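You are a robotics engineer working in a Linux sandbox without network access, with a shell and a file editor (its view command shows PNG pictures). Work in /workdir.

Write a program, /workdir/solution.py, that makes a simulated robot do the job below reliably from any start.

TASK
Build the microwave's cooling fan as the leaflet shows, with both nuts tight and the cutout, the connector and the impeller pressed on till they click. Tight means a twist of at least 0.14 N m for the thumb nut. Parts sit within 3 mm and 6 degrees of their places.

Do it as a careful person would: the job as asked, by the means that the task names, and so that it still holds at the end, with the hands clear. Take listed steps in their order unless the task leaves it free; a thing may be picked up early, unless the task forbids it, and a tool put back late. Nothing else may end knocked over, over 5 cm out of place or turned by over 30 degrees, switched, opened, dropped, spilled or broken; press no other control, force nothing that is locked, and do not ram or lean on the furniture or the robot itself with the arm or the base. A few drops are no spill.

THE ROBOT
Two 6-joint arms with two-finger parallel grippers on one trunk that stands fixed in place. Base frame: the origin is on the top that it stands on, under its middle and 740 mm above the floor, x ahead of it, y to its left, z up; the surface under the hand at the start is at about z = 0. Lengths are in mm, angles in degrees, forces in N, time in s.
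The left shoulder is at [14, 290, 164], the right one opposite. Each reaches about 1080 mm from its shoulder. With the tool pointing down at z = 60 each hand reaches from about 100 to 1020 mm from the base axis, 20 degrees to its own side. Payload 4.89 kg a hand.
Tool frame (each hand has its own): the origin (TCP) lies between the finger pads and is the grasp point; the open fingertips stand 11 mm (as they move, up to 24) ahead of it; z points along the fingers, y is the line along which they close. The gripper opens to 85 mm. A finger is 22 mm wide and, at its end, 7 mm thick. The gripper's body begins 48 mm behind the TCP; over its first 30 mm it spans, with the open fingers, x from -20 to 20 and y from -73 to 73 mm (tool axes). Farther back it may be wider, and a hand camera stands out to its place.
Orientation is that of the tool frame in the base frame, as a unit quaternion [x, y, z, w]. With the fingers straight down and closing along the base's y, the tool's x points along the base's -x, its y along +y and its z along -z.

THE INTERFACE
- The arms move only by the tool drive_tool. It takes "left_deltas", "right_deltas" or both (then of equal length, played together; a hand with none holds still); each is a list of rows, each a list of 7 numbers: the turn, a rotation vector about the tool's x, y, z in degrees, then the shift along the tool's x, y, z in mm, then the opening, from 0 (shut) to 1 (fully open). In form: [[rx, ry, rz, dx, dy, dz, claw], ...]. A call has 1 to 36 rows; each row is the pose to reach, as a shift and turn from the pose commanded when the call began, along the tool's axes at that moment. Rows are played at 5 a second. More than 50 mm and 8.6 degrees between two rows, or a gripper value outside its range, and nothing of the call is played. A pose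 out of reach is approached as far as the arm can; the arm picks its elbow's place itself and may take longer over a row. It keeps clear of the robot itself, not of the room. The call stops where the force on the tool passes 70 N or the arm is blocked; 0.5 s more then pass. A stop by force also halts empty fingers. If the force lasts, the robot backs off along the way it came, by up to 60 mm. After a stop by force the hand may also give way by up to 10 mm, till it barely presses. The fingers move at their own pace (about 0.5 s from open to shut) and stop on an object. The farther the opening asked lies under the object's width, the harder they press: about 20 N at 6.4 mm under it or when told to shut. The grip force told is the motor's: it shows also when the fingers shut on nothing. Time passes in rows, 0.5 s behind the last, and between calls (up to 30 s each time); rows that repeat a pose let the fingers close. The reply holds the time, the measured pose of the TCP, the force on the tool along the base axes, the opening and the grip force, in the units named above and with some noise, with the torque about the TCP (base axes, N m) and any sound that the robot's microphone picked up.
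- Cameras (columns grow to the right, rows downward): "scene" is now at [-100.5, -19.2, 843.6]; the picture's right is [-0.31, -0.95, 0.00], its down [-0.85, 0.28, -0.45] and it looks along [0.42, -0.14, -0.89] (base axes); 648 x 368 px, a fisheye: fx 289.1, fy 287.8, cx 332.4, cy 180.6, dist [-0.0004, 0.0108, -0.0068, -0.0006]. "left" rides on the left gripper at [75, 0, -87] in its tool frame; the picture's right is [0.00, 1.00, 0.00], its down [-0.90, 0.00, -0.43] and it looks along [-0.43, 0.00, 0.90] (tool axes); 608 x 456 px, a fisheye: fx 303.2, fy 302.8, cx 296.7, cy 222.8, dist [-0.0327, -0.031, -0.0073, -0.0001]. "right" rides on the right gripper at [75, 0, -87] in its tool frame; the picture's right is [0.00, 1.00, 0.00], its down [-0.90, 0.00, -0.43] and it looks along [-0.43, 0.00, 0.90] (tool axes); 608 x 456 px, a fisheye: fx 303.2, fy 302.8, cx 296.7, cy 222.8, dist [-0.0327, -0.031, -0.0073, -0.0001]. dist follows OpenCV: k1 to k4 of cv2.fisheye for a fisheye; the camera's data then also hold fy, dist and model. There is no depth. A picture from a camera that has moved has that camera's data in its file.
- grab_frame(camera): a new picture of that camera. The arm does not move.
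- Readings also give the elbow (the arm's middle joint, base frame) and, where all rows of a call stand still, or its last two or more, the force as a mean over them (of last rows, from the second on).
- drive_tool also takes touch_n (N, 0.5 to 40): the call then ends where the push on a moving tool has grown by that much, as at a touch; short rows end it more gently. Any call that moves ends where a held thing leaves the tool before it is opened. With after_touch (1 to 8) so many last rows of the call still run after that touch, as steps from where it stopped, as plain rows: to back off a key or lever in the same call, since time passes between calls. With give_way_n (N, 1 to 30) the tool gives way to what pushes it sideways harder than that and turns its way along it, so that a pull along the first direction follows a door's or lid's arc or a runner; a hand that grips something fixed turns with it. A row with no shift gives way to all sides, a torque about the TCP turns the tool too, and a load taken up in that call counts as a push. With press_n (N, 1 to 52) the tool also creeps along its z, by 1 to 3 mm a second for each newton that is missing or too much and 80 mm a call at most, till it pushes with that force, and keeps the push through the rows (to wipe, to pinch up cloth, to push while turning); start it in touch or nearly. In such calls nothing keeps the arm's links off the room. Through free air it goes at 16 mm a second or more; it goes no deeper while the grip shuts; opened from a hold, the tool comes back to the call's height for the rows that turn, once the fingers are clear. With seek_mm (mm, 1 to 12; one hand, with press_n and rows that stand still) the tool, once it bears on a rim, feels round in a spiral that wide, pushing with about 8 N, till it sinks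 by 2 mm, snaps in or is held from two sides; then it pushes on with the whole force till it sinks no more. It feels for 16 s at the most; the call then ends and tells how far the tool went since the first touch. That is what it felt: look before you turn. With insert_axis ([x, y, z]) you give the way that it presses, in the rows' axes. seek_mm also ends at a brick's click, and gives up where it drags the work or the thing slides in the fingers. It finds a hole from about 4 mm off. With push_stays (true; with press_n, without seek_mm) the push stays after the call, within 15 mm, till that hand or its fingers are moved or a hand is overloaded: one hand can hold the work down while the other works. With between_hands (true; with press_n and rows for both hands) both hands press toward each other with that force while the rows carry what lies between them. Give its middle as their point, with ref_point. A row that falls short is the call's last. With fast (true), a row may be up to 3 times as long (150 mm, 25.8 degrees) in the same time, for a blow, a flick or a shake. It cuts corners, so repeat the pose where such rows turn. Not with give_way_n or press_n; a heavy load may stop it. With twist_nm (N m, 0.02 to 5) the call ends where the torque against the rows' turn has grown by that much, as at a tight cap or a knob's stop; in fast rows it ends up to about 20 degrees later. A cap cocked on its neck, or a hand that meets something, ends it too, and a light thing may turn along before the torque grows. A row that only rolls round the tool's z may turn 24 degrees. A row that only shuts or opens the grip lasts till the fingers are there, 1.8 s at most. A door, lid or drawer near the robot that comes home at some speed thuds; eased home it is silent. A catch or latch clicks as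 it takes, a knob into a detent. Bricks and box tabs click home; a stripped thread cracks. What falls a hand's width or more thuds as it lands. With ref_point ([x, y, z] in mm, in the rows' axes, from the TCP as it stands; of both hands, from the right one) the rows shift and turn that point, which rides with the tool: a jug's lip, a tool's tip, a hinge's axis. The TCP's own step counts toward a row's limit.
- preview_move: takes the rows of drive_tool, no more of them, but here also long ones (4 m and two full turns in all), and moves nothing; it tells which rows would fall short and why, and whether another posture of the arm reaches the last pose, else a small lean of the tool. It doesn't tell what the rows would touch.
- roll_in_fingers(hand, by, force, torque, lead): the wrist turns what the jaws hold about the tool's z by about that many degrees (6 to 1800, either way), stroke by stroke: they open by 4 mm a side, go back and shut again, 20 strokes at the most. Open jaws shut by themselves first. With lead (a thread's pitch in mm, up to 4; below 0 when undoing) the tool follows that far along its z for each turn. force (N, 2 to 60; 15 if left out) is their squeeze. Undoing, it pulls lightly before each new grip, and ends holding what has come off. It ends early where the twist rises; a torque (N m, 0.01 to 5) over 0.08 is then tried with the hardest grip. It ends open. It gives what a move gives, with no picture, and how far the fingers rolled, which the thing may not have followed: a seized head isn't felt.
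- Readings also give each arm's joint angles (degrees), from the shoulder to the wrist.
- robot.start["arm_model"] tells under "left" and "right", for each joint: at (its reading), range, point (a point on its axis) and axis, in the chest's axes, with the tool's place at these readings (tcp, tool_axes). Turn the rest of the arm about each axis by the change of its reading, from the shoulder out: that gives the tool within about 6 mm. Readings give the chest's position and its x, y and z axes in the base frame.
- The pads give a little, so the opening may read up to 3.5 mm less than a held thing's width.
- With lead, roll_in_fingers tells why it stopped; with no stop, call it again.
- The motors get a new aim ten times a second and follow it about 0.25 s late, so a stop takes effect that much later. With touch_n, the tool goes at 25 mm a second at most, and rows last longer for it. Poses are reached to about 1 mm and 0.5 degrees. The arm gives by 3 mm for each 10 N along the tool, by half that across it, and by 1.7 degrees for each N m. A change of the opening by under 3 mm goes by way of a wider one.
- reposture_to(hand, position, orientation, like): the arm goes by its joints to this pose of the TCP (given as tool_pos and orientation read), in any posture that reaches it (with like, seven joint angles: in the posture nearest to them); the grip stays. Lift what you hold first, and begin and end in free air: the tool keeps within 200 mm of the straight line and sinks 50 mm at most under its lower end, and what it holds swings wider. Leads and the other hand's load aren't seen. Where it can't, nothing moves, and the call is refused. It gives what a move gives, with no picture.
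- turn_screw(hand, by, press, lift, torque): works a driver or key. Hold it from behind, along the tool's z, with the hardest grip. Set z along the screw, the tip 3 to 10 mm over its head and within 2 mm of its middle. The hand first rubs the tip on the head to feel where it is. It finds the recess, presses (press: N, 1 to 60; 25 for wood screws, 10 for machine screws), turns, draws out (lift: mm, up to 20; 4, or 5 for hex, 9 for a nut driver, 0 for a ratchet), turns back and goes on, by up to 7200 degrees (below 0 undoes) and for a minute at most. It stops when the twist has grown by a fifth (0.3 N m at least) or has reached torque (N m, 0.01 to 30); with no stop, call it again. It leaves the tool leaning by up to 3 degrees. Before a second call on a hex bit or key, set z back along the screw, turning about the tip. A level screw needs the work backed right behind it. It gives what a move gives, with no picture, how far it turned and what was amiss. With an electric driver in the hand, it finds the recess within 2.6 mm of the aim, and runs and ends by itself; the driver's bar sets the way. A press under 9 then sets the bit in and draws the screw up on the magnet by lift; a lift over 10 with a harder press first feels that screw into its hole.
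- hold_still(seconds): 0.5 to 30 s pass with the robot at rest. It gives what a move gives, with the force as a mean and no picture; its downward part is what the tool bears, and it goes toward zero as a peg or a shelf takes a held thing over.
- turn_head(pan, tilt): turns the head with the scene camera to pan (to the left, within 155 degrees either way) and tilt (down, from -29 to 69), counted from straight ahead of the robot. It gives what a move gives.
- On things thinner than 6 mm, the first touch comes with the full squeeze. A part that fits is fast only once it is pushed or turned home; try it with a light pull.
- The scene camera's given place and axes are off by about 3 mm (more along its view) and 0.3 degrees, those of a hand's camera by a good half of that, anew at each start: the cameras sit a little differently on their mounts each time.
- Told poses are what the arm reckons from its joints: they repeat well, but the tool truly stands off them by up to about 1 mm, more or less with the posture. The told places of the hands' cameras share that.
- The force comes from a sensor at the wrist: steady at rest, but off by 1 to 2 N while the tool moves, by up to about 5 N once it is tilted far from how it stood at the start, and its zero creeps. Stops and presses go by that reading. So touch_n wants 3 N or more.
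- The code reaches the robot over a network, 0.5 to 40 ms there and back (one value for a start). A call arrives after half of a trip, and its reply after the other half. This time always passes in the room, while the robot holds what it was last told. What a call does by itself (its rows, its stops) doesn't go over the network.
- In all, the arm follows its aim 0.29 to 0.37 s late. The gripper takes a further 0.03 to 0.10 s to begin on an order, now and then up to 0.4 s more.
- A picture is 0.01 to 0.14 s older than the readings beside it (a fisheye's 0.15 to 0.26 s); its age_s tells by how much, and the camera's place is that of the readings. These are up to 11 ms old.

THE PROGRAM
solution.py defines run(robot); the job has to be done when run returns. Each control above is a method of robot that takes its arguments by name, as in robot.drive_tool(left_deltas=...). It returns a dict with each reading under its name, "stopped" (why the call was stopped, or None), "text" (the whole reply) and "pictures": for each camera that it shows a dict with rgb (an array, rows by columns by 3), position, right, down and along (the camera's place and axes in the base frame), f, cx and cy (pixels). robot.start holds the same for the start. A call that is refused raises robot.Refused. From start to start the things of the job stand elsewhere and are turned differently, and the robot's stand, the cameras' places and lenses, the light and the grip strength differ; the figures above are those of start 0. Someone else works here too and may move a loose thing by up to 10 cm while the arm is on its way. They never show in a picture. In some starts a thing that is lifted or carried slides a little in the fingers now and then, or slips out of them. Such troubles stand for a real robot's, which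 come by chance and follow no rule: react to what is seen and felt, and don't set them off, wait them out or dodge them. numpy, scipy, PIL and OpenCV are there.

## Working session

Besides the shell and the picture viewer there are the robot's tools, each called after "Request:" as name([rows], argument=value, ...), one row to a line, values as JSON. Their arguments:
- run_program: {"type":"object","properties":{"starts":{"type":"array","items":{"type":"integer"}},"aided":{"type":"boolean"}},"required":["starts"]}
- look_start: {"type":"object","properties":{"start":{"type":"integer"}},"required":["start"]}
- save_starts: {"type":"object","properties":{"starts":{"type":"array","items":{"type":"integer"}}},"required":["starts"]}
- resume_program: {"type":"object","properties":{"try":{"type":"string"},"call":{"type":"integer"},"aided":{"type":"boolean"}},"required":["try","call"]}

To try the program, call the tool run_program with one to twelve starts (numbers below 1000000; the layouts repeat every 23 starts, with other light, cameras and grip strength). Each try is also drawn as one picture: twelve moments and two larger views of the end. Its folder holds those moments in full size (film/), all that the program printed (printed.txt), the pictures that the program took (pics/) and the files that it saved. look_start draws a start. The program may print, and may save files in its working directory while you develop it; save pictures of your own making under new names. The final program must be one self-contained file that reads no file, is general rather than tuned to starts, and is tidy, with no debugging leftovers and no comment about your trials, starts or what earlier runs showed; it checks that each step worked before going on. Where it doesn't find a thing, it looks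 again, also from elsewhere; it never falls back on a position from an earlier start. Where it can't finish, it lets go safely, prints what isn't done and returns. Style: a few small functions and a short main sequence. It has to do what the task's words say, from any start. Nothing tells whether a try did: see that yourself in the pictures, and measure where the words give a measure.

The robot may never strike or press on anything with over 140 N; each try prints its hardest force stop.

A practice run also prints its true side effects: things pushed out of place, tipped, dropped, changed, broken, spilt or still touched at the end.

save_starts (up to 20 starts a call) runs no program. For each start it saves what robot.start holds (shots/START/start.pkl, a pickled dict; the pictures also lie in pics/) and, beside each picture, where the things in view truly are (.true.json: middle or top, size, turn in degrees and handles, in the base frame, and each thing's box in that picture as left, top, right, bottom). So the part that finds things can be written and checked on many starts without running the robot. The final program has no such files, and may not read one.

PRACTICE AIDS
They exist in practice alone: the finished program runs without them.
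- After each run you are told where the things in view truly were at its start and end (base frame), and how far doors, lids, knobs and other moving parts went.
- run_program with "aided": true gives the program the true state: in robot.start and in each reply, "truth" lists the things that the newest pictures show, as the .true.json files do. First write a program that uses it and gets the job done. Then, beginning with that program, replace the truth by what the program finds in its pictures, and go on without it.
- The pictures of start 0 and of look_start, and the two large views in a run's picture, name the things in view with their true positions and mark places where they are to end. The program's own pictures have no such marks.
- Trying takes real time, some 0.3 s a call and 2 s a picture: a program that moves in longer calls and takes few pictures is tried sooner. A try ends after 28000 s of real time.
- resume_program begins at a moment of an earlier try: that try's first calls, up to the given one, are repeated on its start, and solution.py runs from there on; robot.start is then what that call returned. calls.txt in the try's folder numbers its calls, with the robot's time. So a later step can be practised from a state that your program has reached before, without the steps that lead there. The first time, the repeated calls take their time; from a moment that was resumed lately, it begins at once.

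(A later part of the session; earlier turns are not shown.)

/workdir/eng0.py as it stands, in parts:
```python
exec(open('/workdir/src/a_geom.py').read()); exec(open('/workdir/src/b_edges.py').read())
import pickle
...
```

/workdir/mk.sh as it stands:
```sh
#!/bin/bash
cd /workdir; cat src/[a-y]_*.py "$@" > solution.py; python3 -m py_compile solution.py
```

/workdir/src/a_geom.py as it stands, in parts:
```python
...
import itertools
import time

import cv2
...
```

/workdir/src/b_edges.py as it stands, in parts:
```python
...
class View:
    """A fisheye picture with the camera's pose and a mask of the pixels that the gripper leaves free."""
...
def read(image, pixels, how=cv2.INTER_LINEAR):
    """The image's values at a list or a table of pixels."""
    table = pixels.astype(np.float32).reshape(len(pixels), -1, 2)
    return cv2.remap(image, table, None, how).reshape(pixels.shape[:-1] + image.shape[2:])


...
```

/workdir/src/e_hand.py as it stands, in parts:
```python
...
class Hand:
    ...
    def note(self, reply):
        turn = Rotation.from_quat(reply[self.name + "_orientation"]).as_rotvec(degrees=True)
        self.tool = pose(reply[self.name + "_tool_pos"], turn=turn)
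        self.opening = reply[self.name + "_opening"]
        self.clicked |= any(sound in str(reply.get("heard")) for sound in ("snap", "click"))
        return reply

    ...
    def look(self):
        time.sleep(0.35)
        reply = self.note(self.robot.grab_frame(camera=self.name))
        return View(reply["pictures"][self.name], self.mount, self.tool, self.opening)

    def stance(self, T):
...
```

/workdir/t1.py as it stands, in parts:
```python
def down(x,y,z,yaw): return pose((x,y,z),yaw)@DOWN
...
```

```bash
cd /workdir && cat dev.py dev2.py
```

```text
import pickle, os
np.set_printoptions(precision=2,suppress=True,linewidth=170)
def extra(rep): return ' / '.join(l for l in rep['text'].split('\n') if not l.startswith(('time','left_','right_','chest','head','left joints','right joints')))
def ps(T): return f"{T[:3,3]} yaw {yaw_of(T):.1f} lean {turn_of(pose(yaw=-yaw_of(T))@T@(DOWN if T[2,2]<0 else np.eye(4)))[:2]}"
class Spy:
    def __init__(s,r): s.r=r; s.start=r.start; s.Refused=r.Refused; s.n=0; s.truth=r.start.get('truth',[])
    def __getattr__(s,k):
        def f(**kw):
            rep=getattr(s.r,k)(**kw); s.n+=1
            if 'truth' in rep: s.truth=rep['truth']
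            e=extra(rep) if k not in('grab_frame','preview_move') else ''
            if e: print(f'   [{s.n}]',e.replace("; the commanded pose now lies on the row's line, as far along as the tool got",'').replace('the force on the tool changed by as much as was asked','touch')[:420])
            return rep
        return f
_k=[0]
def show(tag,shape,T,views,S=300,covers=()):
    ims=[]
    for v in views:
        eye=apply(inv(T),v.camera[:3,3]); P,_=shape.edges(eye); uv=v.pixels(apply(T,P[~shape.hides(P,eye)]))
        lo=uv.min(0); hi=uv.max(0); sz=(hi-lo).max()*1.2+24; lo=(lo+hi)/2-sz/2; k=S/sz
        M=np.array([[k,0,-lo[0]*k],[0,k,-lo[1]*k]])
        im=cv2.warpAffine(v.image.clip(0,255).astype(np.uint8),M,(S,S),flags=cv2.INTER_CUBIC)
        for p,ok in zip(uv,v.sees(uv)): cv2.circle(im,tuple(((p-lo)*k*8).astype(int).tolist()),5,(0,255,255) if ok else (255,0,255),-1,shift=3)
        im=im[::-1,::-1].copy(); cv2.putText(im,tag,(3,14),0,.45,(255,255,0)); ims.append(im)
    os.makedirs('fits',exist_ok=True); _k[0]+=1
    cv2.imwrite(f'fits/{_k[0]:03d}_{tag.split()[0]}.png',np.hstack(ims)[:,:,::-1])
def down(x,y,z,yaw): return pose((x,y,z),yaw)@DOWN
def calibrate(hand,guess):
    h=hand.stance(down(*guess[:2,3],130,0))[0]; views=[]
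    for roll,z in ((-135,125),(-45,150),(45,125),(135,150)):
        hand.travel(down(*guess[:2,3],z,h+roll),120 if views else 190,85); views.append(hand.look())
    T,q=fit(BASE,guess,views,(9,9,.5,0,0,3),(12,8,6,4,3))
    T,q=fit(BASE,T,views,(3,3,.7,.1,.1,1,2,2,2,.25,.25,.25),(4,3,2,2,1.5,1.5))
    hand.mount=inv(views[0].told)@views[0].camera; hand.base=T
    print('cal',hand.name,ps(T),'%.2f'%q,hand.mount[:3,3],turn_of(hand.mount)); show('base',BASE,T,views)
def park(hand):
    hand.travel(hand.tool_at([35*hand.side,560,640,0,0,0,0]),300)
def pick(hand,shape,T,grip,width,yaw,spread=(4,4,1,0,0,0),gap=14):
    G=lambda T: T@pose(grip,yaw)@DOWN@pose((0,0,-fingertip(width)))
    H=shifted(G(T),z=shape.points[:,2].max()-grip[2]+20); views=[]
    roll=hand.stance(H)[3]
    hand.travel(H@pose(yaw=70*np.sign(roll)),190,85); views.append(hand.look())
    hand.travel(H,0); views.append(hand.look())
    T,q=fit(shape,T,views,spread,(10,6,4,3,2,1.5,1.5)); print('seen',ps(T),'%.2f'%q); show('seen',shape,T,views)
    hand.move(shifted(G(T),z=15),min(85,width+gap)); hand.grip(hand.aim,2)
    hand.move(G(T),step=4,touch_n=6); hand.grip(0,5)
    held=inv(hand.tool)@T; print('grip',hand.opening,hand.reply[hand.name+'_grasp_force'],hand.force,ps(held@DOWN))
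    hand.move(shifted(hand.tool,z=50),step=12)
    return held
def inhand(hand,shape,held,spread=(1,1,.2,.5,.5,2)):
    v=hand.look(); pivot=inv(held)@pose((0,0,fingertip(hand.opening)-4))
    T,q=fit(shape,hand.tool@held,[v],spread,pivot=pivot); show('held',shape,T,[v])
    new=inv(hand.tool)@T; print('held',ps(new@DOWN),'%.2f'%q,'change',new[:3,3]-held[:3,3],turn_of(new@inv(held)))
    return new
def rel(hand,held): return ps(inv(hand.base)@hand.tool@held)+f' F {hand.force} open {hand.opening}'
BYNAME={k.name:k for k in KINDS}
def from_truth(t):
    k=BYNAME[t['name']]; c=np.array(t['centre']); yaw=t['yaw']+90
    T=pose(c,yaw)
    if k is stator: T=T@pose(turn=(0,-t['tilt'],0))
    mid=(k.shape.low+k.shape.high)/2
    if k is connector: mid[0]=0
    return Part(k,T@pose(-mid))
def middle_of(p):
    mid=(p.kind.shape.low+p.kind.shape.high)/2
    if p.kind is connector: mid[0]=0
    return apply(p.T,mid)
# ---- development wrapper
import traceback
_log=open('log.txt','w',buffering=1); _R=[None]
def L(*a): print(f'{_R[0].n:4d} {_R[0].t:5.0f}',*a,file=_log)
class Spy2:
    def __init__(s,r,n=0): s.r=r; s.start=r.start; s.Refused=r.Refused; s.n=n; s.t=r.start['time']; s.truth=r.start.get('truth',[]); s.last={}
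    def __getattr__(s,k):
        def f(**kw):
            rep=getattr(s.r,k)(**kw); s.n+=1; s.t=rep.get('time',s.t); s.last=rep
            if 'truth' in rep and k=='grab_frame': s.truth=rep['truth']
            e=extra(rep) if k not in('grab_frame','preview_move') else ''
            if k=='preview_move' and 'every row' not in rep['text']: e='PV '+extra(rep)[:150]
            for a,b in (("; the commanded pose now lies on the row's line, as far along as the tool got",''),('the force on the tool changed by as much as was asked','touch'),('; the commanded pose is now the measured one',''),('it sank and bears again, or is held from two sides','sank'),('tool went since the first touch','went')): e=e.replace(a,b)
            if e and not (e.endswith('touch') and '/' not in e): L('   >',e[:300])
            return rep
        return f
def tru(part):
    c=[t for t in _R[0].truth if t['name']==part.kind.name]
    if not c: return ''
    m=middle_of(part); t=min(c,key=lambda t:norm(np.array(t['centre'])-m))
    return f"true-est {(t['centre']-m).round(1)} tilt {t['tilt']}"+(f" dyaw {wrap(t['yaw']+90-yaw_of(part.T),part.kind.period):.0f}" if part.kind.period else '')
def p3(T): return f"{T[:3,3].round(1)} y{yaw_of(T):.0f} t{tilt_of(T@DOWN if T[2,2]<-.3 else T):.1f}"
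def wrapf(name,after=None,before=None,owner=None):
    f=getattr(owner,name) if owner else globals()[name]
    def g(*a,**k):
        t0=time.process_time(); b=before(*a,**k) if before else None
        r=f(*a,**k)
        if after: after(r,b,time.process_time()-t0,*a,**k)
        return r
    setattr(owner,name,g) if owner else globals().__setitem__(name,g)
_views=[]
wrapf('look',lambda r,b,dt,h:(_views.append(r),_views.__delitem__(slice(0,-12))),owner=Hand)
_vi=View.__init__
def _vi2(s,picture,mount=np.eye(4),tool=None,opening=0): _vi(s,picture,mount,tool,opening); s.src=(picture,mount,tool,opening)
View.__init__=_vi2
def keep(tag,*o): os.makedirs('kept',exist_ok=True); pickle.dump(o,open(f'kept/{_R[0].n:04d}_{tag}.pkl','wb'))
def pp(parts): return [(p.kind.name,p.T) for p in parts]
wrapf('calibrate',lambda r,b,dt,s,h:L('cal',h.name,r,p3(h.base),h.mount[:3,3].round(1),turn_of(h.mount).round(2)),owner=Bench)
def _stock(r,b,dt,s,rounds):
    L('stock %.0fs'%dt,' '.join(f'{p.kind.name.split()[-1]}({p.middle[0]:.0f},{p.middle[1]:.0f},{p.T[2,3]:.0f},t{tilt_of(p.T):.0f}|{p.score:.2f})' for p in s.loose),'MISSING',[k.name for k,n in s.missing().items() if n])
    keep('stock',[[v.src for v in vs] for vs in rounds],[h.mount for h in s.hands],s.base,s.leaflet,pp(s.built))
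wrapf('take_stock',_stock,owner=Bench)
def _near(r,b,dt,s,point):
    L('near',np.round(point),[(p.kind.name,p3(p.T),round(p.score,2),tru(p)) for p in s.loose[b:]],'TRUTH',[(t['name'],t['centre'],t.get('tilt')) for t in _R[0].truth if t['name'] in BYNAME and s.missing()[BYNAME[t['name']]]+sum(p.kind.name==t['name'] for p in s.loose[b:]) and norm(np.array(t['centre'])-point)<260])
    keep('near',[v.src for v in _views[-3:]],point,s.base,s.leaflet,pp(s.built),pp(s.loose[:b]),_R[0].truth)
wrapf('search_near',_near,lambda s,p:len(s.loose),owner=Bench)
wrapf('choose',lambda r,b,dt,*a:L('plan %.0fs'%dt,*(['none'] if r is None else [r.part.kind.name,'%.1f'%r.cost,r.hand.name,'w',r.width,r.opening,p3(r.pick),'|',p3(r.seat@r.hold)])))
_insp=inspect
def inspect(bench,plan):
    T0=plan.part.T
    try: return _insp(bench,plan)
    finally:
        p=plan.part; L('seen',p3(p.T),'d',(p.T-T0)[:3,3].round(1),'sh %.2f %.2f'%tuple(share_met(p.kind.shape,p.T,v) for v in _views[-2:]),tru(p))
        show('seen',p.kind.shape,p.T,_views[-2:],200); keep('seen',[v.src for v in _views[-2:]],p.kind.name,T0,_R[0].truth)
wrapf('grab',lambda r,b,dt,bench,plan,pick:L('grab',plan.hand.opening,_R[0].last[plan.hand.name+'_grasp_force']))
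def _sight(r,b,dt,bench,h):
    p=Part(h.load.kind,h.tool@h.load.T); L('sight','d',(h.load.T-b)[:3,3].round(1),turn_of(h.load.T@inv(b)).round(1),'sh %.2f'%share_met(p.kind.shape,p.T,_views[-1]),'base',(r-h.base)[:2,3].round(1),tru(p))
    show('held',p.kind.shape,p.T,_views[-1:],200); keep('held',_views[-1].src,p.kind.name,b,h.base,pp(bench.built),_R[0].truth)
wrapf('sight',_sight,lambda bench,h:h.load.T)
wrapf('lower',lambda r,b,dt,h,seat,below=3:L('lower',(inv(seat)@h.tool@h.load.T)[:3,3].round(1)))
wrapf('press',lambda r,b,dt,h,f,**k:L('press',f,h.tool[:3,3]-b,_R[0].last[h.name+'_wrist_force'],_R[0].last.get('heard')),lambda h,f,**k:h.tool[:3,3],owner=Hand)
wrapf('set_down',lambda r,b,dt,bench,h:L('setdown',bench.loose[-1].kind.name,p3(bench.loose[-1].T)))
def _conf(r,b,dt,bench,h,p):
    T,q=fit(p.kind.shape,p.T,_views[-1:],(1.5,1.5,0,0,0,1),(4,3,2,1.5),[(o.kind.shape,o.T) for o in bench.built])
    L('confirm',r,'%.2f'%q,(T-p.T)[:2,3].round(1),tru(p)); show('put',p.kind.shape,p.T,_views[-1:],200); keep('put',_views[-1].src,p.kind.name,p.T,h.base,pp(bench.built),_R[0].truth)
wrapf('confirm',_conf)
def _rec(bench,t): L('TROUBLE',t)
wrapf('recover',None,_rec)
def _asm(bench,step):
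    L('=====',step.name)
    pickle.dump((STEPS.index(step),[(h.mount,h.base) for h in bench.hands],bench.base,bench.leaflet,bench.covered,bench.fixed,bench.clutter,pp(bench.loose),pp(bench.built)),open(f'st_{_R[0].n}.pkl','wb'))
wrapf('assemble',None,_asm)
_run=run
def print(*a,**k):
    import builtins
    if 'file' in k: builtins.print(*a,**k)
    elif not str(a[0]).endswith('is on') and 'trying again' not in str(a[0]): builtins.print(*a,**k); L(*a)
def run(robot):
    global STEPS
    if robot.start['time']>.5:
        d,n=open('/workdir/resume.txt').read().split(); _R[0]=Spy2(robot,int(n))
        k,hs,*st,loose,built=pickle.load(open(f'/workdir/runs/{d}/st_{n}.pkl','rb')); ALL=STEPS
        def ready(b):
            for h,x in zip(b.hands,hs): h.mount,h.base=x
            b.base,b.leaflet,b.covered,b.fixed,b.clutter=st; b.loose,b.built=[[Part(BYNAME[n],T) for n,T in l] for l in (loose,built)]
        Bench.get_ready=ready; _a=assemble
        globals()['assemble']=lambda bench,step:_a(bench,step) if k<=STEPS.index(step)<END else None
    else:
        _R[0]=Spy2(robot); _a=assemble
        globals()['assemble']=lambda bench,step:_a(bench,step) if STEPS.index(step)<END else None
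    try: _run(_R[0])
    except Exception: L(traceback.format_exc()); raise
    L('END')
END=99
```

```bash
cd /workdir && python3 - <<'E'
import re
s=open('src/e_hand.py').read()
s=s.replace('''        time.sleep(0.35)
        reply = self.note(self.robot.grab_frame(camera=self.name))
        return View(reply["pictures"][self.name], self.mount, self.tool, self.opening)
''','''        self.note(self.robot.hold_still(seconds=0.5))
        return View(self.robot.grab_frame(camera=self.name)["pictures"][self.name], self.mount, self.tool, self.opening)
''')
open('src/e_hand.py','w').write(s)
s=open('src/a_geom.py').read()
s=s.replace('import time\n','')
open('src/a_geom.py','w').write(s)
s=open('dev.py').read()
s=s.replace('import pickle, os\n','import pickle, os, time\n')
s=s[:s.index('class Spy:')]+s[s.index('_k=[0]'):s.index('def down(')]+s[s.index('BYNAME='):]
open('dev.py','w').write(s)
E
grep -rn "heard" runs/020*/printed.txt | head -5; grep -n "heard" t*.py | head; ./mk.sh dev.py dev2.py; ls runs | tail -5
```

```text
9:   [18] heard: snap / stopped in row 5 (right hand): touch
26:   [61] heard: snap / stopped in row 5 (right hand): touch
43:   [104] heard: snap / stopped in row 7 (right hand): touch
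018_start22
019_start22
020_start22
021_start10
021_start3
```

Request:
run_program(starts=[3,22], aided=true)

```text
start 3: the program ran to its end; ended at 568 s after 292 calls; force stops 0; side effects: none; picture: runs/022_start3/film.png
truly, at the start (base frame, mm): stator middle [306.0, 209.0, 19.0], turned 137.0 degrees; rotor middle [419.0, 119.0, 48.0], turned 169.0 degrees; bearing bridge middle [113.0, 284.0, 4.0], turned 85.0 degrees; bearing bridge middle [182.0, 244.0, 4.0], turned 127.0 degrees; bronze bush middle [534.0, 268.0, 6.0], turned -70.0 degrees; nylon spacer middle [146.0, 5.0, 6.0], turned -89.0 degrees; nylon spacer middle [406.0, -20.0, 6.0], turned 9.0 degrees; nylon spacer middle [207.0, 63.0, 6.0], turned -19.0 degrees; nylon spacer middle [406.0, 237.0, 6.0], turned -143.0 degrees; fan shroud middle [190.0, -587.0, 52.0], turned 83.0 degrees; thumb nut middle [273.0, -269.0, 8.0], turned 63.0 degrees; thermal cutout middle [139.0, -302.0, 9.0], turned -1.0 degrees; motor connector middle [415.0, -162.0, 9.0], turned -102.0 degrees; impeller middle [441.0, -449.0, 20.0], turned 10.0 degrees; motor rest middle [392.0, 102.0, 13.0], turned -88.0 degrees; leaflet middle [609.0, -116.0, 133.0], turned -90.0 degrees
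truly, at the end (base frame, mm): stator middle [306.0, 209.0, 19.0], turned 137.0 degrees; rotor middle [419.0, 119.0, 48.0], turned 169.0 degrees; bearing bridge middle [113.0, 284.0, 4.0], turned 85.0 degrees; bronze bush middle [161.0, 58.0, 6.0], turned -139.0 degrees; bearing bridge middle [295.0, -120.0, 24.0], turned 90.0 degrees; nylon spacer middle [146.0, 5.0, 6.0], turned -89.0 degrees; nylon spacer middle [406.0, -20.0, 6.0], turned 9.0 degrees; nylon spacer middle [207.0, 63.0, 6.0], turned -19.0 degrees; nylon spacer middle [406.0, 237.0, 6.0], turned -143.0 degrees; fan shroud middle [190.0, -587.0, 52.0], turned 83.0 degrees; thumb nut middle [77.0, -312.0, 8.0], turned 37.0 degrees; thumb nut middle [273.0, -269.0, 8.0], turned 63.0 degrees; thermal cutout middle [139.0, -302.0, 9.0], turned -1.0 degrees; motor connector middle [415.0, -162.0, 9.0], turned -102.0 degrees; impeller middle [441.0, -449.0, 20.0], turned 10.0 degrees
Stopped: a bronze bush is not where it was. Not done: the lower bush, the lower left spacer, the lower right spacer, the stator, the rotor, the upper left spacer, the upper right spacer, the upper bridge, the upper bush, the left thumb nut, the right thumb nut, the connector, the cutout, the impeller, the shroud.

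start 22: the program ran to its end; ended at 999 s after 667 calls; force stops 0; side effects: none; picture: runs/022_start22/film.png
truly, at the start (base frame, mm): stator middle [220.0, 60.0, 17.0], turned -166.0 degrees; rotor middle [235.0, 375.0, 38.0], turned -115.0 degrees; bearing bridge middle [507.0, 130.0, 4.0], turned -93.0 degrees; bronze bush middle [238.0, 200.0, 6.0], turned -92.0 degrees; bearing bridge middle [429.0, -116.0, 4.0], turned -55.0 degrees; bronze bush middle [164.0, 237.0, 6.0], turned 150.0 degrees; nylon spacer middle [170.0, 335.0, 6.0], turned 73.0 degrees; nylon spacer middle [330.0, 269.0, 6.0], turned 129.0 degrees; nylon spacer middle [295.0, 46.0, 6.0], turned -93.0 degrees; nylon spacer middle [446.0, -28.0, 6.0], turned 160.0 degrees; fan shroud middle [134.0, -595.0, 52.0], turned 84.0 degrees; thumb nut middle [398.0, -317.0, 8.0], turned -84.0 degrees; thumb nut middle [418.0, -201.0, 8.0], turned -142.0 degrees; thermal cutout middle [343.0, -267.0, 9.0], turned 66.0 degrees; motor connector middle [373.0, -323.0, 9.0], turned 30.0 degrees; impeller middle [382.0, -509.0, 20.0], turned 10.0 degrees
truly, at the end (base frame, mm): stator middle [312.0, -121.0, 50.0], turned -90.0 degrees; rotor middle [295.0, -120.0, 60.0], turned -25.0 degrees; bearing bridge middle [295.0, -120.0, 72.0], turned 90.0 degrees; bearing bridge middle [295.0, -120.0, 24.0], turned -90.0 degrees; bronze bush middle [295.0, -120.0, 77.0], turned 89.0 degrees; nylon spacer middle [294.0, -150.0, 62.0], turned 26.0 degrees; nylon spacer middle [295.0, -90.0, 62.0], turned -41.0 degrees; fan shroud middle [298.0, -126.0, 72.0], turned 30.0 degrees; thumb nut middle [295.0, -150.0, 83.0], turned -75.0 degrees; thumb nut middle [295.0, -90.0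, 83.0], turned -129.0 degrees; thermal cutout middle [336.0, -109.0, 73.0], turned -90.0 degrees; motor connector middle [336.0, -132.0, 73.0], turned -90.0 degrees; impeller middle [297.0, -120.0, 106.0], turned 0.0 degrees
```

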